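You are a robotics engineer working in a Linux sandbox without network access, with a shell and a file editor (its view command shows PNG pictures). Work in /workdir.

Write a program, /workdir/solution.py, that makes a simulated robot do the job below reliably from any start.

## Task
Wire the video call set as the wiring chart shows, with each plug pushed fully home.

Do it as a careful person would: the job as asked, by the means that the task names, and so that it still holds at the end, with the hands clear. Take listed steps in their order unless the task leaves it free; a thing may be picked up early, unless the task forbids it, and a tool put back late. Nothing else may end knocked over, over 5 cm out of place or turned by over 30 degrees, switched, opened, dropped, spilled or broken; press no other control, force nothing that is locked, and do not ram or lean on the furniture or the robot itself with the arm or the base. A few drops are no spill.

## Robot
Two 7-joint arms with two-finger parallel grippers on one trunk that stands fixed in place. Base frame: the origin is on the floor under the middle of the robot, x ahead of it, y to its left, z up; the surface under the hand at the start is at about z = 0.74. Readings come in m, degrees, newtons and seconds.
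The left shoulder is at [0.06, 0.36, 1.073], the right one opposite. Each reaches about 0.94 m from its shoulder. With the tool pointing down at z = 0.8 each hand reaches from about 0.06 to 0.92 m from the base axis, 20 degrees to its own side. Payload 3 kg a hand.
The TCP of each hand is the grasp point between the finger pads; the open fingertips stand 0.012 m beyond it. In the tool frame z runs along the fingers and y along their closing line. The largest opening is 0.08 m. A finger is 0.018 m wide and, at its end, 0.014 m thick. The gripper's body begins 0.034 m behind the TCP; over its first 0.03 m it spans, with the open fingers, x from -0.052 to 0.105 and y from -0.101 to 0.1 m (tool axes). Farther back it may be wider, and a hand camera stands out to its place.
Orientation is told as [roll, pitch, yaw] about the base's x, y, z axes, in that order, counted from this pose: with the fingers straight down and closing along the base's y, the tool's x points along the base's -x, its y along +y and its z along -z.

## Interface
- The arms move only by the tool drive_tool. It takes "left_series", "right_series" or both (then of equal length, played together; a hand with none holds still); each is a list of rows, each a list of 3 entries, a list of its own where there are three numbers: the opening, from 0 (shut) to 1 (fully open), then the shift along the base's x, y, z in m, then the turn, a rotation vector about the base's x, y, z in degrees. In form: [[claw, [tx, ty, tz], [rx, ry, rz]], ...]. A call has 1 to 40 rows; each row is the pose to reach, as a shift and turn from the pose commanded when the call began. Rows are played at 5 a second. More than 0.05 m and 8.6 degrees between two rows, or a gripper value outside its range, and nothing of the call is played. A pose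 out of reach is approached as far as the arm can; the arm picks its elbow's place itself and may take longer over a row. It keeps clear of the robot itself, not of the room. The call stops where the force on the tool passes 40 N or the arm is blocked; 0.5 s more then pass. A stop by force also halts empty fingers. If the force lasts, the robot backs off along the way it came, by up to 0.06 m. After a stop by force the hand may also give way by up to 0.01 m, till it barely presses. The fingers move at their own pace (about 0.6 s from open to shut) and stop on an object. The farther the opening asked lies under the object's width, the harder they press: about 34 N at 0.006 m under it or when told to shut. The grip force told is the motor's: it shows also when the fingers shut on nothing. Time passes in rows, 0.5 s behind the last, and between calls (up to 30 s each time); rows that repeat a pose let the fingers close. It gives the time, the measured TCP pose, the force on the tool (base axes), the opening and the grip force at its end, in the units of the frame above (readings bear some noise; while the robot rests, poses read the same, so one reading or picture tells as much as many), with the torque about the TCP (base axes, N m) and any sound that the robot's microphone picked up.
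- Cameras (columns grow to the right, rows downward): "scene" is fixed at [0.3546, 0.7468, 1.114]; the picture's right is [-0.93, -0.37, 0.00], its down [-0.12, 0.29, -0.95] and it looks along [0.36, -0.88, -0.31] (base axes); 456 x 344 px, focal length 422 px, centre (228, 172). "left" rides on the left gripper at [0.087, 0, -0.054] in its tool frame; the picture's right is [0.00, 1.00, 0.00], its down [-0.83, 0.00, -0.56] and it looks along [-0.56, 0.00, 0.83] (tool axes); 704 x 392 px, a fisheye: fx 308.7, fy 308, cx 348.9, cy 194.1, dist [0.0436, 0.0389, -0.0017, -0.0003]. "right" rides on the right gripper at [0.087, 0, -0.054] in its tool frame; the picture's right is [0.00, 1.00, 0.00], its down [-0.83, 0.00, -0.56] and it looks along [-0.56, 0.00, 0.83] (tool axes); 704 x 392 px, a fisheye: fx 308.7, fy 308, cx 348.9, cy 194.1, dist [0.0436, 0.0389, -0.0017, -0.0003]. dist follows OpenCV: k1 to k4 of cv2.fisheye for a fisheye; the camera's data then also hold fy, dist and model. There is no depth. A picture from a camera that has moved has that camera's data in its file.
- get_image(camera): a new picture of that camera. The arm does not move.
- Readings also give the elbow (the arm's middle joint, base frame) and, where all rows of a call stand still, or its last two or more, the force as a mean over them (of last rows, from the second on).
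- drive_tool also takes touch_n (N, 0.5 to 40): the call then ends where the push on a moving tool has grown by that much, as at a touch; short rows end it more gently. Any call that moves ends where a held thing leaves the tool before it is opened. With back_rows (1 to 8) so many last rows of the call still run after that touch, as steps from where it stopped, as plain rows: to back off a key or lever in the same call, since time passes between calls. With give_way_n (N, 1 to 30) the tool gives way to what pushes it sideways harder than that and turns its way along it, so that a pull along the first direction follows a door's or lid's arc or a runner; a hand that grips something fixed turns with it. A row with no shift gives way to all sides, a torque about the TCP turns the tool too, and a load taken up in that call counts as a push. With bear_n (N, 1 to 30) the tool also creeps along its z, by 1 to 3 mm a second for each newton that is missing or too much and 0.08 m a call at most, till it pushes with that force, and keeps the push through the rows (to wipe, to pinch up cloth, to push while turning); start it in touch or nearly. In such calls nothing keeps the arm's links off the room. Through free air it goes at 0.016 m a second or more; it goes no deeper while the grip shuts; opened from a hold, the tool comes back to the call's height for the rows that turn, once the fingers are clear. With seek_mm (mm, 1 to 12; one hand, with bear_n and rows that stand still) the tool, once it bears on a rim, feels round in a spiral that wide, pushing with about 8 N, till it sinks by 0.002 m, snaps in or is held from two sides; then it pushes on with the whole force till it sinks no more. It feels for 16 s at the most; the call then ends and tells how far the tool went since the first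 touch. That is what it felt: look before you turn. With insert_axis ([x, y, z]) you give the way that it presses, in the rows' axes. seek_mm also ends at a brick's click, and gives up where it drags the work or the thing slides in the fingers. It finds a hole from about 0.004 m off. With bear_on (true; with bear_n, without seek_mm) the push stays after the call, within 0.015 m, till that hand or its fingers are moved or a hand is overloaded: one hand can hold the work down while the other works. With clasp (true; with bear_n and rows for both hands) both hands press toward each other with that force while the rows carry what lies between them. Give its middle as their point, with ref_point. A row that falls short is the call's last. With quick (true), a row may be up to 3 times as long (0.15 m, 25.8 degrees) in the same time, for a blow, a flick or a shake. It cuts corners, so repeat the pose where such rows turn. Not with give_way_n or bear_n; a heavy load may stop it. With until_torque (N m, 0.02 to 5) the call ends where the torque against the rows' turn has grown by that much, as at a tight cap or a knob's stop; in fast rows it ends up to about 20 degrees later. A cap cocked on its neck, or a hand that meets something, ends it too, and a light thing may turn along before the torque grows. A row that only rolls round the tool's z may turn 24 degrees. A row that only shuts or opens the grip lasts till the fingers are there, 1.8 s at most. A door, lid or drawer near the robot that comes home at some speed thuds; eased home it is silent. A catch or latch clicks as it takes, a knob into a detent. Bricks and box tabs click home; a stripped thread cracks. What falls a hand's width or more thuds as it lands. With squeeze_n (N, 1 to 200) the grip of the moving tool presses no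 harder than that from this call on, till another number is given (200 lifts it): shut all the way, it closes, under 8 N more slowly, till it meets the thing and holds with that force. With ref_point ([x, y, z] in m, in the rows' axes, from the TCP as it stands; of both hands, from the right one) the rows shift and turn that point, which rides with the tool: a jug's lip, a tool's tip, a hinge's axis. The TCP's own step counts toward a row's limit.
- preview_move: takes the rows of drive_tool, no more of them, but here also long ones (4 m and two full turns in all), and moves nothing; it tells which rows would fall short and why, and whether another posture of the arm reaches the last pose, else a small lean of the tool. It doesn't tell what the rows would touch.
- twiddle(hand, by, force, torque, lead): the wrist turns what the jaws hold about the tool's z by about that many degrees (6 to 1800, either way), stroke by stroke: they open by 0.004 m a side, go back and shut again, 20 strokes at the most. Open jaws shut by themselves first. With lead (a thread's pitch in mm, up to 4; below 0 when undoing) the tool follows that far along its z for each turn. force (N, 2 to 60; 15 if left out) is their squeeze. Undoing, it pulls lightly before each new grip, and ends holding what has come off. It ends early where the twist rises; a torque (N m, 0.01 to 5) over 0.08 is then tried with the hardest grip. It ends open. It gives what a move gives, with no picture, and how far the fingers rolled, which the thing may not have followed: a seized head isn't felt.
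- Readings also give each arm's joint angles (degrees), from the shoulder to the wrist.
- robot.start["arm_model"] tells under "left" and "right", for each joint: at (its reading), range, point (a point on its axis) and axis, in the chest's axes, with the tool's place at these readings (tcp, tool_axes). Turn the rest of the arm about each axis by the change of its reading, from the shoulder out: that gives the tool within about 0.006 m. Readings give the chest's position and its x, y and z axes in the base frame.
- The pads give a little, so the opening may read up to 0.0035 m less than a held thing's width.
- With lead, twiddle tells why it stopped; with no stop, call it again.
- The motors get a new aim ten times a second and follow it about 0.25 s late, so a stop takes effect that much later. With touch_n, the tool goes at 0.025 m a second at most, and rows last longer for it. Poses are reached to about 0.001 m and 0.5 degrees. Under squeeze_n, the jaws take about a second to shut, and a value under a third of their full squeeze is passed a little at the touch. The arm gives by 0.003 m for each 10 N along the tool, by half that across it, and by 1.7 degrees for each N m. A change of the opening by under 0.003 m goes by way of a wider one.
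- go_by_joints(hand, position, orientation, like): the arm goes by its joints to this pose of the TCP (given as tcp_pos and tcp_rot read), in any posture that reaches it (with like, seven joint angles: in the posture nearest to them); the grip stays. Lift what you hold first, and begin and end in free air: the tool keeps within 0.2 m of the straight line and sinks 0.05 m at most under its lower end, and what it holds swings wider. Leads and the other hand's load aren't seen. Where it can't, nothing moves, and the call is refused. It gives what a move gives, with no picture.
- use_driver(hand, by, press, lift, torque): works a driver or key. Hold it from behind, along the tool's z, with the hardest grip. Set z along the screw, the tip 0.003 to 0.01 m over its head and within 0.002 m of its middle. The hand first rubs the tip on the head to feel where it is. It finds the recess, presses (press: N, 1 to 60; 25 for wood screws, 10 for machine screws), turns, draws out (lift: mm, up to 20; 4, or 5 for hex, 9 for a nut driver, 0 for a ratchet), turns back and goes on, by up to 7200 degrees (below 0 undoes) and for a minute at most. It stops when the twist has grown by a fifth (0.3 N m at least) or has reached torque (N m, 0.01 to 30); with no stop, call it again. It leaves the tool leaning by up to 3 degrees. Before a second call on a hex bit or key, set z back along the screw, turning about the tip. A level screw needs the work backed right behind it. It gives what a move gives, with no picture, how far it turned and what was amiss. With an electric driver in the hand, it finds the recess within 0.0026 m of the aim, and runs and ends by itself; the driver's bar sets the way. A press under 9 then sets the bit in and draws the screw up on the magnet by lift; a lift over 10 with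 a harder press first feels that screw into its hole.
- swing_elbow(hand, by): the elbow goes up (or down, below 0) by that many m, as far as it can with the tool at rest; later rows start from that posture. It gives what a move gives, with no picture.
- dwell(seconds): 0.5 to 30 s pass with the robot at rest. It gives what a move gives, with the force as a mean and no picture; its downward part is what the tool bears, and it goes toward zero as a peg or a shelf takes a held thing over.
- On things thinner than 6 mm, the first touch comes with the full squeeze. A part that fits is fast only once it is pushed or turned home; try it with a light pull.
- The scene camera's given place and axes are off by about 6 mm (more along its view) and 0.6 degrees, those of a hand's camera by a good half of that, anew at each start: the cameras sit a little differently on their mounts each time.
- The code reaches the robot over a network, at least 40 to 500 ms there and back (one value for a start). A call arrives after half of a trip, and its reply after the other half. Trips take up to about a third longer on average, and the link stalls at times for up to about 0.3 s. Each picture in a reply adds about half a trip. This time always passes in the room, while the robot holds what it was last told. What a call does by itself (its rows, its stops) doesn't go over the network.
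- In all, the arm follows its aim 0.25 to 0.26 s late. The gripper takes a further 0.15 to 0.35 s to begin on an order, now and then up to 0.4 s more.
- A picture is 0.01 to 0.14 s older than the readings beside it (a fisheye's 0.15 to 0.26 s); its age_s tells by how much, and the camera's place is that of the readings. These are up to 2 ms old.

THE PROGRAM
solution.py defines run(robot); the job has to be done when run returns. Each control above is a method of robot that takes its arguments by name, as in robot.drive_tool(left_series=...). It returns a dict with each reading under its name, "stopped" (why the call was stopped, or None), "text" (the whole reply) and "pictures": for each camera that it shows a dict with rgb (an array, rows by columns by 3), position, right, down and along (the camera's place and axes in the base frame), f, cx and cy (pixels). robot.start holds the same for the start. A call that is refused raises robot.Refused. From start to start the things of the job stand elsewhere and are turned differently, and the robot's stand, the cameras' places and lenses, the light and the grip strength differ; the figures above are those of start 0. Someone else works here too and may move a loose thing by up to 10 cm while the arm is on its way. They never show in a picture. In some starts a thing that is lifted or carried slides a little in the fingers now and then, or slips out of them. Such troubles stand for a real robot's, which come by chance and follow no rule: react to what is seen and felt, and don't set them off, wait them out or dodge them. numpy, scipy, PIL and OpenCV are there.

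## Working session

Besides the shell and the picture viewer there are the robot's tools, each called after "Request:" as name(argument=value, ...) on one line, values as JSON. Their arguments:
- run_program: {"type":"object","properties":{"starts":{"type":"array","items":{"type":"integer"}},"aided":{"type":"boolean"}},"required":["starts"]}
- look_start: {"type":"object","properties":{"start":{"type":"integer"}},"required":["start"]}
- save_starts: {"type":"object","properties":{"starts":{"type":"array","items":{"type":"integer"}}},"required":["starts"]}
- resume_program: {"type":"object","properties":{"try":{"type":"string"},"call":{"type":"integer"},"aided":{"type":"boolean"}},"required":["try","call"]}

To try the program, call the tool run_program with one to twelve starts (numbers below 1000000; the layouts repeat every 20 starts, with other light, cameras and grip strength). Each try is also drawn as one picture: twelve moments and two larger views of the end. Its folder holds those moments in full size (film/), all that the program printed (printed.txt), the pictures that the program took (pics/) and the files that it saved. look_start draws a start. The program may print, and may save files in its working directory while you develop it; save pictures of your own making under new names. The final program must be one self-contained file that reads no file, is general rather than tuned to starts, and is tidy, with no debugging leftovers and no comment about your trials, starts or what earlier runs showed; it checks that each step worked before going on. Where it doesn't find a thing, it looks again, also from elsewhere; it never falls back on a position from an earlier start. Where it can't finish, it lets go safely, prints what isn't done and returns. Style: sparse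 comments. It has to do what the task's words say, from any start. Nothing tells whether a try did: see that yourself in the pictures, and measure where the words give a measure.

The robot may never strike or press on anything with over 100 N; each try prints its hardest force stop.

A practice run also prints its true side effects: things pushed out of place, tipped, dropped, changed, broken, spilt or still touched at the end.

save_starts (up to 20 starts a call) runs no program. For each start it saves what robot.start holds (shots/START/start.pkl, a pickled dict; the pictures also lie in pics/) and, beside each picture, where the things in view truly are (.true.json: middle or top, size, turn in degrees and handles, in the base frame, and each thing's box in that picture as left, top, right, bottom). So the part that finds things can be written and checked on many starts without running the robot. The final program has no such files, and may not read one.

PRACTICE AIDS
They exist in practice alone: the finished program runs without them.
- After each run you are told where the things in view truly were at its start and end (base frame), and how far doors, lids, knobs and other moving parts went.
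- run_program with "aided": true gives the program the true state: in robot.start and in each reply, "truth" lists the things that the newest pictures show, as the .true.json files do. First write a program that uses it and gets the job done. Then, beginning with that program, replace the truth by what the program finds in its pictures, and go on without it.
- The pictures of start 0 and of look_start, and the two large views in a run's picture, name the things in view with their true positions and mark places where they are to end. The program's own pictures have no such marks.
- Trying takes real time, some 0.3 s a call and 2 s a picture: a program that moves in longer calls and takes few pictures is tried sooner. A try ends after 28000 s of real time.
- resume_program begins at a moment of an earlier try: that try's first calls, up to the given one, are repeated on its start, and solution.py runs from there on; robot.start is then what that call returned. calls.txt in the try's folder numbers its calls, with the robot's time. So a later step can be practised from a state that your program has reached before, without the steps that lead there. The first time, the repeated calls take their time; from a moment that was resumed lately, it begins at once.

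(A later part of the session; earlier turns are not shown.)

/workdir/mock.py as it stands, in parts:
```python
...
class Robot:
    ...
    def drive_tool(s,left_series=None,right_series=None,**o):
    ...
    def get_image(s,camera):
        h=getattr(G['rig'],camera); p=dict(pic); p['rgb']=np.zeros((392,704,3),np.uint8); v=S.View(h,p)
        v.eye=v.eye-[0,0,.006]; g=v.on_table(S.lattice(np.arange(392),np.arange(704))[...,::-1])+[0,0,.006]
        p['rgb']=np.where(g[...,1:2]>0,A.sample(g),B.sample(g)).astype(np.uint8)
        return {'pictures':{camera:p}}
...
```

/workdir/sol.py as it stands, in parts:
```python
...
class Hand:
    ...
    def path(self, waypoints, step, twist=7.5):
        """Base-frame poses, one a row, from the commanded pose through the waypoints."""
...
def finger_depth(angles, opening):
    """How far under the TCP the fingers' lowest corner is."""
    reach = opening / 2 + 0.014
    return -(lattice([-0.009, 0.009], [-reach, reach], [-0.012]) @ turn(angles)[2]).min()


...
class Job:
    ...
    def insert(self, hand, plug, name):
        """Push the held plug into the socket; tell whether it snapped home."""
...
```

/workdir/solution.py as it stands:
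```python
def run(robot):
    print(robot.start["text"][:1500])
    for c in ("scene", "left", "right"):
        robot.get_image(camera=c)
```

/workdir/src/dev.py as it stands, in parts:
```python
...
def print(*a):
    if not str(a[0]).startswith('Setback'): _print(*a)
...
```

```bash
cd /workdir && cp sol_final3.py solution.py; for f in runs/0{12,13,23,25,28,32,34,35,39,43}_*/log.txt; do grep -H -B3 "force limit\|the force\|passed" $f | grep -v "EVENT" | sed 's/.log.txt//; s/runs.//' | cut -c1-290; done | grep -B2 -i "limit" | head -90
```

```text
012_start10-  . 712.1 r [-0.1146  0.0293  0.0174] [-9.1  0.   0. ] err [ 0.2 -0.1  0.2] F [-0.2, -0.3, 0.0] gap 0.0118 J [32 48 -1 96  2 36 39]    
012_start10-  . 714.0 r [-0.1147  0.0294  0.0854] [-9.1  0.   0. ] err [-0.1  0.1  0.4] F [-0.1, 0.4, -0.3] gap 0.0118 J [33 40 -2 99  2 42 40]    
012_start10:  . 716.7 l [-0.1438  0.317   0.2802] [ 0.   0.2 15.6] err [-13.8  37.    0.2] F [0.1, 0.2, -0.2] gap 0.0283 J [ -2  12  11 108   0  75   9]  NOTOK stopped in row 6 (right hand): the force on the tool passed its limit at 47 N (the readings are from after the 
012_start10:  . 716.7 r [-0.1192 -0.0048  0.1289] [-5.4  0.8  4. ] err [  11.2  275.2 -151.1] F [4.3, 19.3, -7.8] gap 0.0142 J [ 28  33   0 102   4  48  31]  NOTOK stopped in row 6 (right hand): the force on the tool passed its limit at 47 N (the readings are from after the 
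--
012_start10-  . assign right
012_start10-  . 720.9 l [-0.1992  0.451   0.2816] [-0.2 -0.2  0.1] err [0.8 1.  1.6] F [0.4, -0.2, -0.5] gap 0.0283 J [-10  -6   4 134   1  53  -7]    
012_start10:  . 722.2 r [-0.1224 -0.048   0.1232] [-1.6  0.3  1.5] err [ 0.2 66.5  3.2] F [3.5, 12.1, -4.1] gap 0.0721 J [ 26  30   0 109   2  42  26]  NOTOK stopped in row 3 (right hand): the force on the tool passed its limit at 53 N (the readings are from after the 
012_start10:SETBACK stopped in row 3 (right hand): the force on the tool passed its limit at 53 N (the readings are from after the stop); the commanded pose is now the me
012_start10:  . 723.5 l [-0.1799  0.4063  0.2793] [-0.2 -0.2  4.8] err [-49.7 126.4  -0.7] F [1.1, -2.7, -1.1] gap 0.0283 J [ -7  -2   6 127   0  59  -1]  NOTOK stopped in row 3 (right hand): the force on the tool passed its limit at 47 N (the readings are from after the 
012_start10:  . 723.5 r [-0.1233 -0.0614  0.1407] [-0.6  0.3  4. ] err [   7.   218.6 -139.3] F [10.8, 24.0, -13.7] gap 0.08 J [ 24  27   0 109   2  47  23]  NOTOK stopped in row 3 (right hand): the force on the tool passed its limit at 47 N (the readings are from after the 
--
012_start14-  . 842.4 r [-0.0157 -0.1946  0.0542] [ -0.1   0.1 -24.1] err [ 1.3 -0.1 -0.8] F [0.1, 0.1, -0.7] gap 0.0042 J [ 25  50 -15  98  23  11  -4]    
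012_start14:  . 845.0 r [-0.0168 -0.1939  0.027 ] [  0.1   0.2 -24. ] err [ 0.2  0.6 10.5] F [0.4, 0.2, -0.7] gap 0.0042 J [ 24  53 -14  97  23   9  -4] {'touch_n': 3} NOTOK stopped in row 10 (right hand): the force on the tool changed by as much as was asked; the commanded pose now  
012_start14:  . 848.4 r [-0.0667 -0.1936  0.0268] [ -0.2   0.1 -24.8] err [25.3  0.8 -0.2] F [-0.3, -0.6, 1.4] gap 0.0042 J [ 25  47 -11 109  24   1  -5] {'bear_n': 4} NOTOK stopped in row 14 (right hand): the force on the tool passed its limit at 40 N (the readings are from after th 
--
012_start15-  . 105.8 l [-0.0171  0.0818  0.0541] [ -0.    0.  -24.1] err [-0.1  0.3 -0.9] F [-0.4, -0.4, 0.6] gap 0.0045 J [ 18  38  -7 117 -38   2  51]    
012_start15:  . 108.3 l [-0.0173  0.0813  0.027 ] [  0.    0.1 -24.1] err [-0.3 -0.2 10.5] F [0.1, -0.2, 0.3] gap 0.0045 J [ 20  42  -9 115 -38   0  53] {'touch_n': 3} NOTOK stopped in row 9 (left hand): the force on the tool changed by as much as was asked; the commanded pose now li 
012_start15:  . 111.5 l [-0.0681  0.081   0.0268] [  0.1  -0.4 -24.5] err [23.9 -0.5 -0.2] F [0.2, -0.1, 2.9] gap 0.0045 J [ 32  39 -20 125 -38  -8  58] {'bear_n': 4} NOTOK stopped in row 13 (left hand): the force on the tool passed its limit at 40 N (the readings are from after the 
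--
012_start19-  . 783.8 r [-0.1611 -0.1126  0.0421] [-20.2   0.2   0.1] err [-0.1 -0.3  1.3] F [0.6, -0.3, 0.1] gap 0.0218 J [ 33  40   1 107   0  34  54]    
012_start19-  . 784.9 r [-0.1611 -0.1127  0.0408] [-20.2   0.2   0.1] err [-0.1 -0.4 -0. ] F [-0.1, 0.4, 1.0] gap 0.0218 J [ 33  40   1 107   0  33  54]    
012_start19:  . 787.0 r [-0.1614 -0.1128  0.0124] [-20.6   0.   -0.2] err [-0.4 -0.5 -0.4] F [-0.4, -0.4, -0.3] gap 0.0218 J [ 34  44   0 106  -1  31  55] {'touch_n': 4} NOTOK stopped in row 7 (right hand): the force on the tool passed its limit at 40 N (the readings are from after the 
--
012_start2-  . 102.5 r [-0.1649 -0.373   0.0432] [-85.2   0.1 -12. ] err [-0.5  0.3  0.8] F [-0.2, 0.0, -0.1] gap 0.0242 J [ 23  35 -21 121   0  26  91]    
012_start2-  . 104.5 r [-0.1654 -0.3728  0.0154] [-85.7   0.2 -12. ] err [-1.   0.5  1. ] F [-1.5, -0.1, -0.1] gap 0.0242 J [ 22  39 -20 120   1  23  91] {'touch_n': 4}   
012_start2:  . 105.4 r [-0.1656 -0.3727  0.0148] [-85.7   0.2 -12. ] err [-0.8  0.4 -0. ] F [-0.1, 0.4, 0.3] gap 0.0202 J [ 22  39 -20 120   1  23  91]  NOTOK stopped in row 1 (right hand): the force on the tool passed its limit at 40 N (the readings are from after the 
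--
012_start2-  fit [33, 32, 34] green [-0.061   0.4466  0.0074] yaw 79 pitch 2.2 sc 0.86 moved [-0.8  0.8  1.4] [-0.2 -2.9  1.2] TRUEERR [-0.4  0.8  1. ] yaw -0 tilt 90
012_start2-  . 171.4 l [-0.0624  0.4446  0.0432] [79.  -4.3  0. ] err [-0.2  0.7 -0.3] F [-1.5, 0.0, -0.2] gap 0.0207 J [ 0 45 -8 98 13 34 63]    
012_start2:  . 173.4 l [-0.0618  0.443   0.0151] [78.5 -4.3  0. ] err [ 0.4 -0.9 -0.4] F [-0.5, 0.9, -0.6] gap 0.0207 J [-2 49 -6 96 12 32 63] {'touch_n': 4} NOTOK stopped in row 7 (left hand): the force on the tool passed its limit at 40 N (the readings are from after the  
--
013_start21-  . 108.5 l [-0.0157  0.0093  0.0553] [ -0.1   0.1 -24.1] err [ 1.3 -0.5  0.3] F [0.5, -0.4, -0.7] gap 0.0036 J [ 24  51   3  89 -36  22  57]    
013_start21:  . 110.9 l [-0.0155  0.0101  0.0254] [ -0.1   0.1 -24. ] err [1.5 0.3 8.9] F [0.3, -0.4, 0.4] gap 0.0036 J [ 25  55   2  87 -36  20  58] {'touch_n': 3} NOTOK stopped in row 10 (left hand): the force on the tool changed by as much as was asked; the commanded pose now l 
013_start21:  . 114.3 l [-0.0733  0.0095  0.0239] [ -0.1   0.2 -13.4] err [18.7 -0.3 -0.3] F [-0.4, -1.1, 0.3] gap 0.0032 J [ 20  49  10  96 -30  26  52] {'bear_n': 4} NOTOK stopped in row 14 (left hand): the force on the tool passed its limit at 40 N (the readings are from after the 
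--
013_start23-  . 541.0 r [-0.1183 -0.2899  0.0848] [-0.3  0.6  0.2] err [ 0.6 -0.3 -0.2] F [-0.5, 0.4, 0.1] gap 0.0017 J [  9  30   8 117  -6  34  22]    {'heard': 'pop'}
013_start23-  . 543.4 r [-0.1185 -0.2903  0.0847] [-0.3  0.6  0.2] err [ 0.2 -0.6 -0.2] F [0.6, 0.6, -1.1] gap 0.0797 J [  9  30   8 117  -6  34  21]    
013_start23:  . 545.1 l [-0.1212  0.327   0.1086] [-2.9 -1.9 -0.1] err [  79.  -122.8 -171.4] F [0.4, -1.1, 1.0] gap 0.0797 J [-36  27  28 122 -18  36   1]  NOTOK stopped in row 4 (left hand): the force on the tool passed its limit at 53 N (the readings are from after the  
013_start23:SETBACK stopped in row 4 (left hand): the force on the tool passed its limit at 53 N (the readings are from after the stop); the commanded pose is now the mea
--
013_start25-  . 829.9 r [-0.2532 -0.3231  0.0409] [-58.6  -0.2 -17.8] err [-0.5  1.1 -2.1] F [-0.4, -0.1, -0.4] gap 0.0264 J [ 45  31 -36 143  11   5  61]    
013_start25-  . 831.1 r [-0.2523 -0.3235  0.0426] [-59.1   0.1 -18.2] err [ 0.4  0.7 -0.4] F [0.5, -0.3, 0.2] gap 0.0264 J [ 46  31 -37 143  11   5  61]    
013_start25:  . 833.3 r [-0.2533 -0.3241  0.0149] [-59.1   0.1 -18.2] err [-0.6  0.1 -0.1] F [-0.4, 0.7, 0.5] gap 0.0264 J [ 41  35 -32 142  12   2  61] {'touch_n': 4} NOTOK stopped in row 7 (right hand): the force on the tool passed its limit at 40 N (the readings are from after the 
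--
013_start25-  . 1376.4 r [-0.1827  0.0325  0.0438] [ 98.3   0.1 -12.1] err [0.5 0.4 1.4] F [-0.4, 0.2, -0.2] gap 0.026 J [ -3  50  35 104 -27  33 -54]    
013_start25-  . 1377.6 r [-0.1827  0.0326  0.043 ] [ 98.3   0.1 -12.1] err [0.5 0.5 0.6] F [-0.2, 0.2, -0.6] gap 0.026 J [ -3  50  35 104 -27  33 -54]    
013_start25:  . 1379.7 r [-0.1841  0.0308  0.0145] [ 98.3   0.1 -12. ] err [-0.9 -1.3  0.1] F [0.0, -0.4, -0.3] gap 0.026 J [ -2  53  33 103 -28  30 -54] {'touch_n': 4} NOTOK stopped in row 7 (right hand): the force on the tool passed its limit at 40 N (the readings are from after the 
--
013_start26-  . 197.5 r [-0.0966 -0.2718  0.0551] [ 0.   0.1 -9.8] err [-0.4 -0.1  0.1] F [0.1, 0.0, 0.0] gap 0.0037 J [-18  33  15 123 -25  17  17]    
013_start26:  . 200.2 r [-0.0961 -0.2711  0.0251] [ 0.   0.1 -9.7] err [0.1 0.6 9.9] F [-0.1, -0.6, 0.5] gap 0.0037 J [-16  37  12 122 -26  14  19] {'touch_n': 3} NOTOK stopped in row 10 (right hand): the force on the tool changed by as much as was asked; the commanded pose now  
013_start26:  . 201.3 r [-0.0991 -0.2718  0.025 ] [ 0.   0.1 -9.7] err [72.1 -0.1 -0.1] F [0.4, -1.1, 1.8] gap 0.0038 J [-16  37  12 122 -26  14  19] {'bear_n': 4} NOTOK stopped in row 3 (right hand): the force on the tool passed its limit at 40 N (the readings are from after the 
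--
013_start26-  . 677.6 r [-0.0176 -0.2231  0.0545] [  0.1   0.2 -24.1] err [-0.6 -1.1 -0.5] F [0.2, -0.2, -0.2] gap 0.0044 J [ -6  41   6 111 -40   4  36]    
013_start26:  . 680.3 r [-0.0176 -0.2223  0.0263] [  0.2   0.2 -24. ] err [-0.6 -0.3  9.9] F [0.2, -0.1, 1.0] gap 0.0043 J [ -4  45   3 109 -40   2  38] {'touch_n': 3} NOTOK stopped in row 10 (right hand): the force on the tool changed by as much as was asked; the commanded pose now  
013_start26:  . 681.6 r [-0.0237 -0.2224  0.0262] [  0.    0.  -22.6] err [68.3 -0.4  1.1] F [-1.0, -1.0, 2.9] gap 0.0042 J [ -5  44   5 110 -40   4  37] {'bear_n': 4} NOTOK stopped in row 3 (right hand): the force on the tool passed its limit at 40 N (the readings are from after the 
--
013_start26-  . 703.3 r [-0.0176 -0.2114  0.0557] [ -0.1  -0.3 -24.1] err [-0.6 -0.4  0.7] F [-0.1, 0.2, -0.3] gap 0.0036 J [ -5  41   6 111 -42   5  40]    
013_start26:  . 705.9 r [-0.0181 -0.211   0.0262] [ -0.1  -0.3 -24.1] err [-1.1 -0.   9.8] F [-1.2, 0.4, 0.8] gap 0.0036 J [ -3  45   3 109 -43   3  42] {'touch_n': 3} NOTOK stopped in row 10 (right hand): the force on the tool changed by as much as was asked; the commanded pose now  
013_start26:  . 707.3 r [-0.0242 -0.2114  0.0262] [ -0.2   0.1 -22.6] err [67.8 -0.4  1.2] F [1.1, -2.3, 4.8] gap 0.0039 J [ -5  44   5 110 -42   4  40] {'bear_n': 4} NOTOK stopped in row 4 (right hand): the force on the tool passed its limit at 40 N (the readings are from after the 
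--
013_start26-  . 762.4 r [-0.0161 -0.2016  0.0539] [ -0.2   0.1 -23.8] err [ 0.9 -0.2 -1.1] F [-0.3, 0.8, -0.2] gap 0.0046 J [ -7  42   8 110 -46   7  43]    
013_start26:  . 765.0 r [-0.0172 -0.2015  0.0264] [ -0.1   0.  -23.8] err [-0.2 -0.1 10. ] F [-0.7, -0.2, 0.6] gap 0.0046 J [ -4  46   5 108 -47   4  45] {'touch_n': 3} NOTOK stopped in row 9 (right hand): the force on the tool changed by as much as was asked; the commanded pose now l 
013_start26:  . 767.6 r [-0.0531 -0.2018  0.0259] [  0.2  -0.5 -17. ] err [38.9 -0.4  0.7] F [0.1, -1.1, 0.1] gap 0.0046 J [ -9  42  12 114 -44  11  40] {'bear_n': 4} NOTOK stopped in row 10 (right hand): the force on the tool passed its limit at 40 N (the readings are from after th 
--
013_start27-  . 347.3 l [-0.1487  0.3076  0.014 ] [-0.4  0.1  0. ] err [ 0.2 -0.2  0.3] F [2.9, -2.6, 0.1] gap 0.0008 J [  2  34   6 125 -10  21  17] {'touch_n': 7}   
013_start27-  . 347.3 r [-0.1491 -0.2613  0.014 ] [ 0.1  0.1 -0. ] err [-0.2  0.6  0.3] F [2.4, 1.8, 0.6] gap 0.001 J [ -4  34   8 126 -13  21  15] {'touch_n': 7}   
013_start27:  . 349.8 l [-0.1329  0.3305  0.0141] [-0.7  0.2 -0.1] err [-41.1 -40.    0.4] F [2.4, -3.1, -0.7] gap 0.0007 J [  0  35   6 123 -10  23  14] {'touch_n': 7} NOTOK stopped in row 8 (right hand): the force on the tool passed its limit at 40 N (the readings are from after the 
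013_start27:  . 349.8 r [-0.133  -0.2855  0.0129] [0.3 0.  0.2] err [-41.3  39.1  -0.8] F [1.5, 1.6, 0.4] gap 0.0011 J [ -6  35   8 123 -13  23  12] {'touch_n': 7} NOTOK stopped in row 8 (right hand): the force on the tool passed its limit at 40 N (the readings are from after the 
--
013_start28-  . 481.4 l [-0.0995  0.4792  0.0431] [ 96.4  -0.1 -12. ] err [-2.5  1.6  0.7] F [0.4, 0.1, -0.5] gap 0.0204 J [  5  30 -12 127 -15  25 105]    
013_start28-  . 482.6 l [-0.0977  0.4785  0.0431] [ 96.4  -0.1 -12. ] err [-0.7  0.9  0.7] F [-0.6, 0.8, -0.2] gap 0.0204 J [  5  30 -12 126 -15  25 105]    
013_start28:  . 484.9 l [-0.0948  0.4778  0.0147] [ 96.4   0.  -11.9] err [2.2 0.2 0.3] F [0.4, -0.1, 0.6] gap 0.0204 J [  7  35 -13 124 -12  22 104] {'touch_n': 4} NOTOK stopped in row 7 (left hand): the force on the tool passed its limit at 40 N (the readings are from after the  
--
013_start28-  . 598.1 r [-0.1517 -0.1697  0.0139] [0.  0.  0.1] err [-0.4  0.3  0.2] F [-0.7, -0.3, -0.1] gap 0.0014 J [  9  31   7 132 -11  17  25] {'touch_n': 7}   
013_start28-  . 602.9 r [-0.1492 -0.2623  0.0138] [0.1 0.1 0.1] err [-0.5 -0.6  0.1] F [0.3, 0.0, 0.1] gap 0.0014 J [ -2  29   6 136 -11  16  14] {'touch_n': 7}   
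013_start28:  . 604.7 r [-0.1435 -0.2744  0.0133] [0.1 0.  0.2] err [-52.   49.9  -0.4] F [0.8, 0.8, 0.2] gap 0.0013 J [ -4  30   7 135 -13  16  14] {'touch_n': 7} NOTOK stopped in row 5 (right hand): the force on the tool passed its limit at 40 N (the readings are from after the 
--
013_start28-  . 883.0 r [-0.1628  0.0068  0.0443] [ 76.4   0.  -12.1] err [ 0.  -0.6  1.9] F [0.5, -0.3, 0.7] gap 0.0267 J [ 14  33  18 126  -3  14 -45]    
013_start28-  . 884.2 r [-0.1626  0.0069  0.0428] [ 75.9   0.  -12.1] err [ 0.2 -0.5  0.4] F [-0.1, -0.1, 0.2] gap 0.0267 J [ 14  34  18 126  -3  13 -45]    
013_start28:  . 886.5 r [-0.1632  0.0077  0.015 ] [ 75.9   0.  -12.1] err [-0.4  0.3  0.6] F [0.2, -0.3, -0.3] gap 0.0267 J [ 16  38  16 125  -4  11 -44] {'touch_n': 4} NOTOK stopped in row 7 (right hand): the force on the tool passed its limit at 40 N (the readings are from after the 
--
013_start30-  . 108.9 l [-0.0175  0.08    0.0547] [ -0.1   0.3 -24.1] err [-0.5  0.1 -0.3] F [0.2, -0.3, 0.1] gap 0.0037 J [ 24  50   1  93 -34  19  55]    
013_start30:  . 111.4 l [-0.0184  0.0786  0.0266] [ -0.2   0.2 -24.1] err [-1.4 -1.3 10.2] F [0.3, -0.7, 1.1] gap 0.0037 J [ 25  53  -1  91 -34  17  56] {'touch_n': 3} NOTOK stopped in row 9 (left hand): the force on the tool changed by as much as was asked; the commanded pose now li 
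013_start30:  . 113.5 l [-0.0435  0.0795  0.0261] [  0.2  -0.2 -18.8] err [48.5 -0.4  0.7] F [-0.3, -0.3, 0.4] gap 0.0037 J [ 22  50   4  95 -31  21  53] {'bear_n': 4} NOTOK stopped in row 8 (left hand): the force on the tool passed its limit at 40 N (the readings are from after the  
--
013_start32-  . 541.5 r [-0.0164 -0.219   0.0558] [  0.   -0.1 -24.2] err [ 0.6 -0.2  0.8] F [-0.3, 0.0, -0.1] gap 0.0036 J [ 14  48  -3  98 -14  11  26]    
013_start32:  . 544.3 r [-0.0167 -0.2179  0.027 ] [  0.   -0.1 -24.1] err [ 0.3  0.9 10.6] F [0.0, 0.3, 1.4] gap 0.0036 J [ 14  52  -4  96 -14   9  26] {'touch_n': 3} NOTOK stopped in row 9 (right hand): the force on the tool changed by as much as was asked; the commanded pose now l 
013_start32:  . 547.6 r [-0.0666 -0.219   0.0233] [ -0.2  -0.1 -14.6] err [25.4 -0.1 -2.5] F [-0.1, 0.5, 1.7] gap 0.0036 J [ 11  46   1 103 -13  17  24] {'bear_n': 4} NOTOK stopped in row 13 (right hand): the force on the tool passed its limit at 40 N (the readings are from after th 
--
```

```bash
cd /workdir && python3 - <<'EOF'
import cv2, numpy as np, glob
ims=[]
for n in (409,421,423,426,438,439):
    f=glob.glob(f'runs/045_start158/pics/*')
    
fs=sorted(glob.glob('runs/045_start158/pics/*.png'))
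print([f.split('/')[-1] for f in fs][60:110])
EOF
```

```text
['296_left.png', '314_left.png', '315_right.png', '319_left.png', '321_left.png', '324_left.png', '339_left.png', '340_right.png', '356_left.png', '357_right.png', '368_left.png', '369_right.png', '379_left.png', '380_right.png', '385_right.png', '387_right.png', '390_right.png', '404_left.png', '405_right.png', '409_left.png', '411_left.png', '414_left.png', '423_left.png', '424_right.png', '428_right.png', '430_right.png', '433_right.png', '447_left.png', '448_right.png', '452_left.png', '454_left.png', '457_left.png', '464_left.png', '465_right.png', '470_left.png', '472_left.png', '475_left.png', '487_left.png', '488_right.png', '492_left.png', '494_left.png', '508_left.png', '509_right.png', '513_left.png', '515_left.png', '533_left.png', '534_right.png', '538_left.png', '540_left.png', '543_left.png']
```

```bash
cd /workdir && cat > fs.py <<'EOF'
import re,glob,sys,numpy as np
sys.path.insert(0,'.')
import sol
rx=re.compile(r"\s+\. ([\d.]+) ([lr]) \[(.*?)\] \[(.*?)\] err \[(.*?)\] F \[(.*?)\] gap ([-\d.e]+) J \[(.*?)\] (.*)")
rows=[]
for f in sorted(glob.glob('runs/0[1-9]*/log.txt')):
    run=f.split('/')[1]
    if int(run[:3])<12: continue
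    prev={}; ctx=''
    for line in open(f):
        if re.match(r"(GRASP|RAKE|COMB|PUSH|INSPECTED|END|PLUGGED|  gap|  \. lay|SETBACK|NOTE combed)",line): ctx=' '.join(line.split()[:3])
        m=rx.match(line)
        if not m: continue
        p=np.array(m[3].split(),float); a=np.array(m[4].split(),float); gap=float(m[7])
        low=p[2]-sol.finger_depth(a,gap)
        r=dict(run=run,t=float(m[1]),h=m[2],p=p,a=a,gap=gap,low=low,rest=m[9],ctx=ctx,prev=prev.get(m[2]),F=np.array(m[6].split(','),float),err=np.array(m[5].split(),float))
        s=re.search(r"row (\d+) \((\w)\w+ hand\): the force on the tool passed its limit at (\d+)",m[9])
        r['stop']=int(s[3]) if s and s[2]==m[2] else 0; r['row']=s[1] if s else ''
        rows.append(r); prev[m[2]]=r
if __name__=='__main__':
  for r in rows:
    if r['stop'] and 'bear_n' not in r['rest']:
        q=r['prev']
        print(r['run'],r['t'],r['stop'],'row',r['row'],r['ctx'][:24],'|',r['rest'][:14].strip()[:14],'low %.1f prevlow %.1f gap %.1f->%.1f'%(r['low']*1e3,q['low']*1e3,q['gap']*1e3,r['gap']*1e3),r['a'][1:].round())
EOF
python3 fs.py; python3 - <<'EOF'
import cv2,numpy as np
ims=[cv2.imread(f'/workdir/runs/045_start158/pics/{n}.png') for n in ('411_left','414_left')]
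cv2.imwrite('/workdir/v/a.png',cv2.resize(np.hstack([i[40:360,170:530] for i in ims]),None,fx=1.7,fy=1.7,interpolation=cv2.INTER_CUBIC))
EOF
cat runs/045_start158/pics/414_left.json | tr -d ' \n' | cut -c1-500; ls runs/045_start158/pics/*.png | wc -l; grep -c get_image runs/045_start158/calls.txt; paste <(grep get_image runs/045_start158/calls.txt | cut -d' ' -f1) <(ls runs/045_start158/pics | grep png | grep -v ^000) | sed -n 66,90p | tr '\n' ' '
```

```text
012_start10 716.7 47 row 6 END 8 | NOTOK stopped low 116.0 prevlow 73.4 gap 11.8->14.2 [1. 4.]
012_start10 722.2 53 row 3 END 8 | NOTOK stopped low 110.7 prevlow 116.0 gap 14.2->72.1 [0. 2.]
012_start10 723.5 47 row 3 SETBACK stopped in | NOTOK stopped low 127.8 prevlow 110.7 gap 72.1->80.0 [0. 4.]
012_start19 787.0 40 row 7 GRASP right body | {'touch_n': 4} low 0.4 prevlow 28.7 gap 21.8->21.8 [ 0. -0.]
012_start2 105.4 40 row 1 GRASP right inserting | NOTOK stopped low 1.1 prevlow 1.7 gap 24.2->20.2 [  0. -12.]
012_start2 173.4 40 row 7 GRASP left body | {'touch_n': 4} low 1.3 prevlow 29.4 gap 20.7->20.7 [-4.  0.]
013_start23 545.1 53 row 4 NOTE combed to | NOTOK stopped low 94.8 prevlow 68.8 gap 76.9->79.7 [-2. -0.]
013_start25 833.3 40 row 7 GRASP right inserting | {'touch_n': 4} low 0.6 prevlow 28.3 gap 26.4->26.4 [  0. -18.]
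013_start25 1379.7 40 row 7 GRASP right inserting | {'touch_n': 4} low 0.8 prevlow 29.3 gap 26.0->26.0 [  0. -12.]
013_start27 349.8 40 row 8 COMB t=326.4 view | {'touch_n': 7} low 0.9 prevlow 2.0 gap 1.0->1.1 [0. 0.]
013_start28 484.9 40 row 7 GRASP left inserting | {'touch_n': 4} low 1.1 prevlow 29.4 gap 20.4->20.4 [  0. -12.]
013_start28 604.7 40 row 5 COMB t=585.1 view | {'touch_n': 7} low 1.3 prevlow 1.8 gap 1.4->1.3 [0. 0.]
013_start28 886.5 40 row 7 GRASP right inserting | {'touch_n': 4} low 1.4 prevlow 29.2 gap 26.7->26.7 [  0. -12.]
016_start25 671.0 40 row 7 GRASP right body | {'touch_n': 4} low 0.8 prevlow 28.5 gap 25.6->25.6 [0. 0.]
023_start40 191.4 40 row 7 GRASP left inserting | {'touch_n': 4} low 0.4 prevlow 28.7 gap 21.4->21.5 [ -0. -12.]
023_start49 545.9 40 row 7 GRASP right cable | {'touch_n': 4} low 0.8 prevlow 29.2 gap 13.7->13.7 [-0.  0.]
023_start50 531.1 40 row 7 GRASP right cable | {'touch_n': 4} low 0.7 prevlow 28.8 gap 13.3->13.3 [0. 0.]
025_start68 80.0 40 row 7 GRASP left body | {'touch_n': 4} low 2.7 prevlow 30.0 gap 29.5->29.5 [ 4. -0.]
025_start69 436.9 40 row 12 COMB t=415.1 view | {'touch_n': 7} low 0.7 prevlow 1.3 gap 1.6->1.5 [0. 0.]
025_start72 738.4 40 row 7 GRASP left inserting | {'touch_n': 4} low 0.4 prevlow 29.2 gap 21.1->21.1 [ -0. -12.]
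028_start83 443.7 40 row 13 COMB t=421.9 view | {'touch_n': 7} low 0.8 prevlow 1.2 gap 1.1->1.0 [-0.  0.]
028_start90 960.4 40 row 7 GRASP left inserting | {'touch_n': 4} low -0.3 prevlow 28.8 gap 30.7->30.7 [  0. -12.]
028_start98 900.6 40 row 7 GRASP left inserting | {'touch_n': 4} low 0.7 prevlow 29.1 gap 30.0->30.2 [  0. -12.]
028_start99 205.6 40 row 7 GRASP left inserting | {'touch_n': 4} low 1.0 prevlow 28.7 gap 21.3->21.2 [ -0. -12.]
028_start99 630.6 40 row 7 GRASP left cable | {'touch_n': 4} low 0.9 prevlow 28.4 gap 13.9->13.9 [ 0. -0.]
028_start99 789.1 40 row 7 GRASP left cable | {'touch_n': 4} low 1.2 prevlow 28.6 gap 13.9->13.8 [0. 0.]
032_start102 361.3 40 row 19 COMB t=340.0 view | {'touch_n': 7} low 1.0 prevlow 2.2 gap 2.0->1.9 [ 0. -0.]
034_start102 1225.1 50 row 16 . lay | NOTOK stopped low 46.7 prevlow 0.8 gap 3.0->3.0 [ 1. -1.]
035_start120 543.8 40 row 9 COMB t=521.4 view | {'touch_n': 7} low 0.4 prevlow 2.3 gap 1.0->1.0 [0. 0.]
041_start136 984.0 40 row 8 RAKE right [-0.204 | {'touch_n': 3} low 12.7 prevlow 41.9 gap 5.1->5.0 [  0. -10.]
042_start136 1266.8 40 row 8 RAKE right [-0.202 | {'touch_n': 3} low 13.3 prevlow 42.8 gap 4.9->4.9 [0. 0.]
{"position":[0.5019,0.0977,0.8428],"right":[0.9955,0.0943,0.0035],"down":[0.0627,-0.6886,0.7224],"along":[0.0705,-0.7189,-0.6915],"f":308.7,"cx":348.9,"cy":194.1,"fy":308.0,"dist":[0.0436,0.0389,-0.0017,-0.0003],"model":"fisheye","age_s":0.195}
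134
131
313	356_left.png 314	357_right.png 324	368_left.png 325	369_right.png 335	379_left.png 336	380_right.png 340	385_right.png 342	387_right.png 345	390_right.png 358	404_left.png 359	405_right.png 363	409_left.png 365	411_left.png 368	414_left.png 376	423_left.png 377	424_right.png 381	428_right.png 383	430_right.png 386	433_right.png 399	447_left.png 400	448_right.png 404	452_left.png 406	454_left.png 409	457_left.png 416	464_left.png 
```

```bash
cd /workdir && python3 - <<'EOF'
import cv2,numpy as np
ims=[cv2.imread(f'/workdir/runs/045_start158/pics/{n}.png') for n in ('472_left','475_left','494_left','487_left')]
cv2.imwrite('/workdir/v/a.png',np.vstack([np.hstack(ims[:2]),np.hstack(ims[2:])]))
EOF
cat runs/045_start158/pics/475_left.json | tr -d ' \n' | cut -c1-300
```

```text
{"position":[0.5137,-0.0076,0.8423],"right":[-0.9998,0.0186,-0.0021],"down":[0.0114,0.6921,0.7217],"along":[0.0148,0.7215,-0.6922],"f":308.7,"cx":348.9,"cy":194.1,"fy":308.0,"dist":[0.0436,0.0389,-0.0017,-0.0003],"model":"fisheye","age_s":0.202}
```

View /workdir/v/a.png

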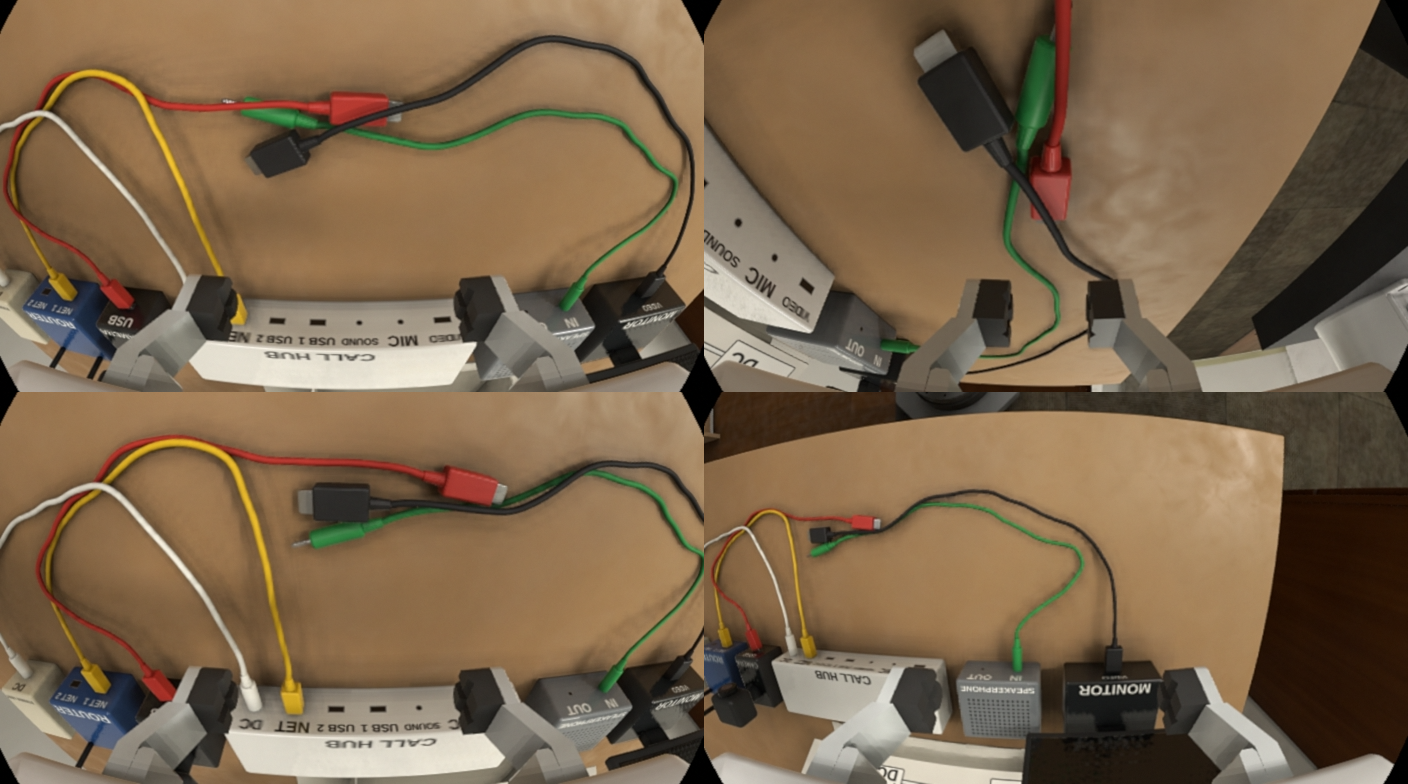

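```bash
cd /workdir && cat > probe.py <<'EOF'
def run(robot):
    print("\n".join(l for l in robot.start["text"].splitlines() if not l.startswith(("chest", "right_el", "left_el"))))
    for c in ("scene", "left"):
        robot.get_image(camera=c)
EOF
cp probe.py solution.py
```

```text
(no output)
```

Request:
resume_program(try="045_start158", call=52)

```text
start 158: the program ran to its end; ended at 82 s after 2 calls; force stops 0; side effects: none; picture: runs/047_start158/film.png
truly, at the start (base frame, m): black lead middle [0.656, 0.147, 0.743]; black plug middle [0.668, -0.114, 0.746], turned -177.0 degrees; black plug middle [0.643, 0.409, 0.746], turned 3.0 degrees; green lead middle [0.579, 0.14, 0.743]; green plug middle [0.552, -0.122, 0.746], turned 174.0 degrees; green plug middle [0.606, 0.403, 0.746], turned -6.0 degrees; red lead middle [0.601, -0.024, 0.744]; red plug middle [0.577, 0.237, 0.746], turned 7.0 degrees; red plug middle [0.616, -0.285, 0.746], turned -177.0 degrees; yellow lead middle [0.501, -0.004, 0.743]; yellow plug middle [0.474, 0.258, 0.746], turned 6.0 degrees; yellow plug middle [0.527, -0.266, 0.746], turned -174.0 degrees; white lead middle [0.427, -0.074, 0.743]; white plug middle [0.426, 0.187, 0.746], turned 0.0 degrees; white plug middle [0.427, -0.336, 0.746], turned -180.0 degrees
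truly, at the end (base frame, m): black lead middle [0.656, 0.148, 0.743]; black plug middle [0.668, -0.114, 0.746], turned -177.0 degrees; black plug middle [0.645, 0.409, 0.746], turned 2.0 degrees; green lead middle [0.579, 0.14, 0.743]; green plug middle [0.552, -0.122, 0.746], turned 174.0 degrees; green plug middle [0.606, 0.403, 0.746], turned -6.0 degrees; red lead middle [0.601, -0.024, 0.744]; red plug middle [0.577, 0.237, 0.746], turned 7.0 degrees; red plug middle [0.616, -0.285, 0.746], turned -177.0 degrees; yellow lead middle [0.501, -0.004, 0.743]; yellow plug middle [0.474, 0.258, 0.746], turned 6.0 degrees; yellow plug middle [0.527, -0.266, 0.746], turned -174.0 degrees; white lead middle [0.427, -0.074, 0.743]; white plug middle [0.426, 0.187, 0.746], turned 0.0 degrees; white plug middle [0.427, -0.336, 0.746], turned -180.0 degrees; wiring chart middle [0.942, 0.167, 0.896], turned -93.0 degrees
time_s: 81.2
left_tcp_pos: [0.644, 0.4069, 0.7937]
left_tcp_rot: [4.0, 0.2, -88.3]
left_ft_force: [0.5, -0.2, -0.5]
left_wrist_torque: [-0.04, 0.01, -0.03]
left_finger_gap: 0.0
left_grasp_force: 16.8
left_joint angles: [-40.3, 38.5, 33.7, 118.8, -41.6, 30.2, -64.9]
right_tcp_pos: [0.4991, -0.3931, 1.0216]
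right_tcp_rot: [-0.1, 0.0, 0.1]
right_ft_force: [0.4, -0.7, 0.8]
right_wrist_torque: [-0.01, -0.01, 0.01]
right_finger_gap: 0.0799
right_grasp_force: 0.0
right_joint angles: [-20.6, -15.5, 16.0, 142.8, 5.2, 52.2, -8.5]
left joints allow a turn about the tool's z of: [160.0, -250.0]
stopped in row 4 (left hand): the held thing left the tool; the commanded pose is now the measured one
```

Request:
resume_program(try="045_start158", call=412)

```text
start 158: the program ran to its end; ended at 793 s after 2 calls; force stops 1, the hardest at 40 N; side effects: none; picture: runs/048_start158/film.png
truly, at the start (base frame, m): black lead middle [0.656, 0.147, 0.743]; black plug middle [0.668, -0.114, 0.746], turned -177.0 degrees; black plug middle [0.643, 0.409, 0.746], turned 3.0 degrees; green lead middle [0.579, 0.14, 0.743]; green plug middle [0.552, -0.122, 0.746], turned 174.0 degrees; green plug middle [0.606, 0.403, 0.746], turned -6.0 degrees; red lead middle [0.601, -0.024, 0.744]; red plug middle [0.577, 0.237, 0.746], turned 7.0 degrees; red plug middle [0.616, -0.285, 0.746], turned -177.0 degrees; yellow lead middle [0.501, -0.004, 0.743]; yellow plug middle [0.474, 0.258, 0.746], turned 6.0 degrees; yellow plug middle [0.527, -0.266, 0.746], turned -174.0 degrees; white lead middle [0.427, -0.074, 0.743]; white plug middle [0.426, 0.187, 0.746], turned 0.0 degrees; white plug middle [0.427, -0.336, 0.746], turned -180.0 degrees
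truly, at the end (base frame, m): black lead middle [0.508, 0.303, 0.747]; black plug middle [0.582, 0.151, 0.746], turned -104.0 degrees; green lead middle [0.53, 0.282, 0.747]; green plug middle [0.461, 0.071, 0.746], turned 165.0 degrees; green plug middle [0.683, 0.298, 0.766], turned -91.0 degrees; red lead middle [0.54, -0.129, 0.748]; red plug middle [0.525, 0.081, 0.746], turned -10.0 degrees; red plug middle [0.679, -0.139, 0.766], turned -79.0 degrees; yellow lead middle [0.519, -0.087, 0.747]; yellow plug middle [0.469, 0.158, 0.747], turned 7.0 degrees; yellow plug middle [0.682, -0.219, 0.766], turned -90.0 degrees; white lead middle [0.56, -0.197, 0.752]; white plug middle [0.681, -0.05, 0.765], turned -90.0 degrees; white plug middle [0.681, -0.345, 0.766], turned -90.0 degrees; wiring chart middle [0.942, 0.167, 0.896], turned -93.0 degrees
time_s: 792.9
left_tcp_pos: [0.5682, 0.1062, 0.7548]
left_tcp_rot: [1.2, -13.8, -34.7]
left_ft_force: [0.5, -0.1, -0.4]
left_wrist_torque: [-0.05, 0.01, -0.03]
left_finger_gap: 0.0296
left_grasp_force: 0.0
left_joint angles: [22.7, 35.6, 2.5, 128.9, -6.9, 1.8, -3.1]
right_tcp_pos: [0.5038, -0.3944, 1.025]
right_tcp_rot: [0.4, -1.8, 0.9]
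right_ft_force: [-0.3, -0.2, 0.3]
right_wrist_torque: [-0.01, 0.03, 0.0]
right_finger_gap: 0.0798
right_grasp_force: 0.0
right_joint angles: [4.2, -15.3, -8.7, 143.0, -2.2, 50.5, -3.7]
left joints allow a turn about the tool's z of: [250.0, -180.0]
stops so far: 1, the hardest at 40 N
stopped in row 7 (left hand): the force on the tool changed by as much as was asked; the commanded pose now lies on the row's line, as far along as the tool got
```

```bash
cd /workdir && cp sol_final3.py solution.py; for r in 046 048; do wc -l runs/${r}_start158/calls.txt; ls runs/${r}_start158 runs/${r}_start158/pics | head -20 | tr '\n' ' '; diff <(head -412 runs/045_start158/calls.txt) <(head -412 runs/${r}_start158/calls.txt) | head -12; done
```

```text
453 runs/046_start158/calls.txt
runs/046_start158: calls.txt film film.png pics printed.txt solution.py  runs/046_start158/pics: 502_scene.json 502_scene.png 503_left.json 503_left.png 504_right.json 504_right.png 414 runs/048_start158/calls.txt
runs/048_start158: calls.txt film film.png pics printed.txt solution.py  runs/048_start158/pics: 464_scene.json 464_scene.png 465_left.json 465_left.png 135,393c135,393
< 135 245.2 s drive_tool
< 136 246.7 s drive_tool
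< 137 248.2 s drive_tool
< 138 250.1 s drive_tool
< 139 252.8 s drive_tool
< 140 253.8 s swing_elbow
< 141 254.8 s swing_elbow
< 142 255.7 s swing_elbow
< 143 255.9 s get_image
< 144 256.2 s get_image
< 145 261.8 s preview_move
```

```bash
cd /workdir && cat > fs2.py <<'EOF'
from fs import *
z0={}
for f in glob.glob('runs/0[1-9]*/log.txt'):
    a=[l for l in open(f) if l.startswith('adjust')]
    if a: z0[f.split('/')[1]]=float(a[-1].split('[')[1].split(']')[0].split()[2])
zs=np.array([v for k,v in z0.items() if int(k[:3])>=28]); print('origin z',(zs*1e3-740).round(1))
print('stops base low', [round((r['low']+z0[r['run']]-0.74)*1e3,1) for r in rows if r['stop'] and r['low']<0.004 and r['run'] in z0])
# grips: closing calls right after a landing
G=[r for r in rows if r['prev'] and "'touch_n': 4" in r['prev']['rest'] and r['ctx'].startswith('GRASP') and 'touch' not in r['rest'] and r['run'] in z0]
d=np.array([r['t']-r['prev']['t'] for r in G]); print(len(G),'grip durations',np.sort(d)[:12].round(1),np.percentile(d,[5,50,95]))
for name,S in (('old',[r for r in G if int(r['run'][:3])<32]),('new',[r for r in G if int(r['run'][:3])>=32])):
    lo=np.array([(r['prev']['low']+z0[r['run']]-0.74)*1e3 for r in S]); l2=np.array([(r['low']+z0[r['run']]-0.74)*1e3 for r in S])
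    print(name,len(S),'low after land',np.percentile(lo,[0,2,10,25,50,75,90]).round(1),'after grip',np.percentile(l2,[0,2,10,25,50,75,90]).round(1))
    t=np.array(['NOTOK' in r['prev']['rest'] for r in S]); print(' touched',t.sum(),np.sort(lo[t]).round(1)[::max(1,t.sum()//25)])
    print(' err z',np.percentile([r['prev']['err'][2] for r in S],[1,10,50,90,99]), 'after grip', np.percentile([r['err'][2] for r in S],[1,10,50,90,99]))
    print(' Fz after grip',np.percentile([r['F'][2] for r in S],[1,10,50,90,99,100]))
C=[r for r in rows if "'touch_n': 7" in r['rest'] and r['run'] in z0 and int(r['run'][:3])>=23]
print('comb',len(C),np.percentile([(r['low']+z0[r['run']]-0.74)*1e3 for r in C],[0,2,10,50,90,100]).round(1))
EOF
python3 fs2.py
```

```text
origin z [-0.5 -0.2  0.3 -0.5  0.4  0.6  0.1 -0.2  0.5  1.6 -0.3 -0.2  0.4 -0.2
  0.2 -0.8  0.3 -0.2 -0.7 -0.6  0.1 -0.3  0.2 -0.5  0.6  0.4 -0.3]
stops base low [np.float64(0.3), np.float64(0.7), np.float64(0.9), np.float64(0.2), np.float64(0.4), np.float64(0.6), np.float64(0.1), np.float64(0.3), np.float64(0.4), np.float64(0.4), np.float64(0.6), np.float64(0.4), np.float64(2.2), np.float64(0.5), np.float64(0.4), np.float64(0.3), np.float64(0.1), np.float64(0.2), np.float64(0.2), np.float64(0.1), np.float64(0.4), np.float64(0.2)]
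1127 grip durations [0.9 1.3 1.3 1.3 1.4 1.4 1.4 1.4 1.4 1.4 1.4 1.4] [1.5 1.7 1.9]
old 951 low after land [-0.1  0.1  0.3  0.6  1.2  2.3  4.6] after grip [-0.   0.1  0.3  0.6  1.3  2.5  4.7]
 touched 112 [0.1 0.1 0.1 0.2 0.2 0.2 0.2 0.2 0.2 0.3 0.3 0.3 0.3 0.4 0.4 0.4 0.5 0.9
 3.4 4.1 4.2 4.4 4.4 4.6 5.4 5.8 6.7 8.2]
 err z [-1.15 -0.5   0.1   1.    3.45] after grip [-0.7  -0.3   0.1   0.6   1.25]
 Fz after grip [-1.1  -0.6   0.1   1.1   3.35 15.2 ]
new 176 low after land [0.1 0.1 0.3 0.5 1.4 2.6 4.5] after grip [0.1 0.1 0.3 0.6 1.4 2.8 4.6]
 touched 8 [0.1 0.1 0.3 0.3 0.3 1.6 3.  4.4]
 err z [-1.025 -0.45   0.2    1.     1.825] after grip [-0.625 -0.3    0.1    0.6    1.45 ]
 Fz after grip [-1.1  -0.55  0.1   1.35  3.5  11.2 ]
comb 484 [0.1 0.3 0.8 1.8 2.8 5. ]
```

```bash
cd /workdir && cat > probe.py <<'EOF'
def show(r):
    print(r["time_s"], r["left_tcp_pos"], r["left_tcp_rot"], r["left_ft_force"], r["left_wrist_torque"], r["left_finger_gap"], r["left_grasp_force"], r.get("stops so far"), r["stopped"])
def run(robot):
    show(robot.start)
    show(robot.drive_tool(left_series=[[0, [0, 0, 0], [0, 0, 0]]] * 3))
    robot.get_image(camera="left")
EOF
cp probe.py solution.py
```

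```text
(no output)
```

Request:
resume_program(try="046_start158", call=429)

```text
start 158: the program ran to its end; ended at 824 s after 2 calls; force stops 0; side effects: none; picture: runs/049_start158/film.png
truly, at the start (base frame, m): black lead middle [0.656, 0.147, 0.743]; black plug middle [0.668, -0.114, 0.746], turned -177.0 degrees; black plug middle [0.643, 0.409, 0.746], turned 3.0 degrees; green lead middle [0.579, 0.14, 0.743]; green plug middle [0.552, -0.122, 0.746], turned 174.0 degrees; green plug middle [0.606, 0.403, 0.746], turned -6.0 degrees; red lead middle [0.601, -0.024, 0.744]; red plug middle [0.577, 0.237, 0.746], turned 7.0 degrees; red plug middle [0.616, -0.285, 0.746], turned -177.0 degrees; yellow lead middle [0.501, -0.004, 0.743]; yellow plug middle [0.474, 0.258, 0.746], turned 6.0 degrees; yellow plug middle [0.527, -0.266, 0.746], turned -174.0 degrees; white lead middle [0.427, -0.074, 0.743]; white plug middle [0.426, 0.187, 0.746], turned 0.0 degrees; white plug middle [0.427, -0.336, 0.746], turned -180.0 degrees
truly, at the end (base frame, m): black lead middle [0.508, 0.303, 0.747]; black plug middle [0.581, 0.148, 0.746], turned -106.0 degrees; black plug middle [0.68, 0.415, 0.766], turned -91.0 degrees; green lead middle [0.53, 0.282, 0.747]; green plug middle [0.461, 0.071, 0.746], turned 165.0 degrees; green plug middle [0.683, 0.298, 0.766], turned -91.0 degrees; red lead middle [0.54, -0.129, 0.748]; red plug middle [0.525, 0.081, 0.746], turned -10.0 degrees; red plug middle [0.679, -0.139, 0.766], turned -79.0 degrees; yellow lead middle [0.519, -0.087, 0.747]; yellow plug middle [0.469, 0.158, 0.747], turned 7.0 degrees; yellow plug middle [0.682, -0.219, 0.766], turned -90.0 degrees; white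 lead middle [0.56, -0.197, 0.752]; white plug middle [0.681, -0.05, 0.765], turned -90.0 degrees; white plug middle [0.681, -0.345, 0.766], turned -90.0 degrees; wiring chart middle [0.942, 0.167, 0.896], turned -93.0 degrees
822.3 [0.5428, 0.1471, 0.7667] [1.4, -13.8, 116.6] [0.6, -0.1, -0.2] [-0.04, 0.0, -0.03] 0.0257 0.3 1, the hardest at 40 N stopped in row 3 (left hand): the force on the tool changed by as much as was asked; the commanded pose now lies on the row's line, as far along as the tool got
823.8 [0.5429, 0.1472, 0.7667] [1.4, -13.8, 116.6] [-0.2, -0.3, 0.5] [0.05, 0.01, -0.01] 0.0 18.8 1, the hardest at 40 N None
```

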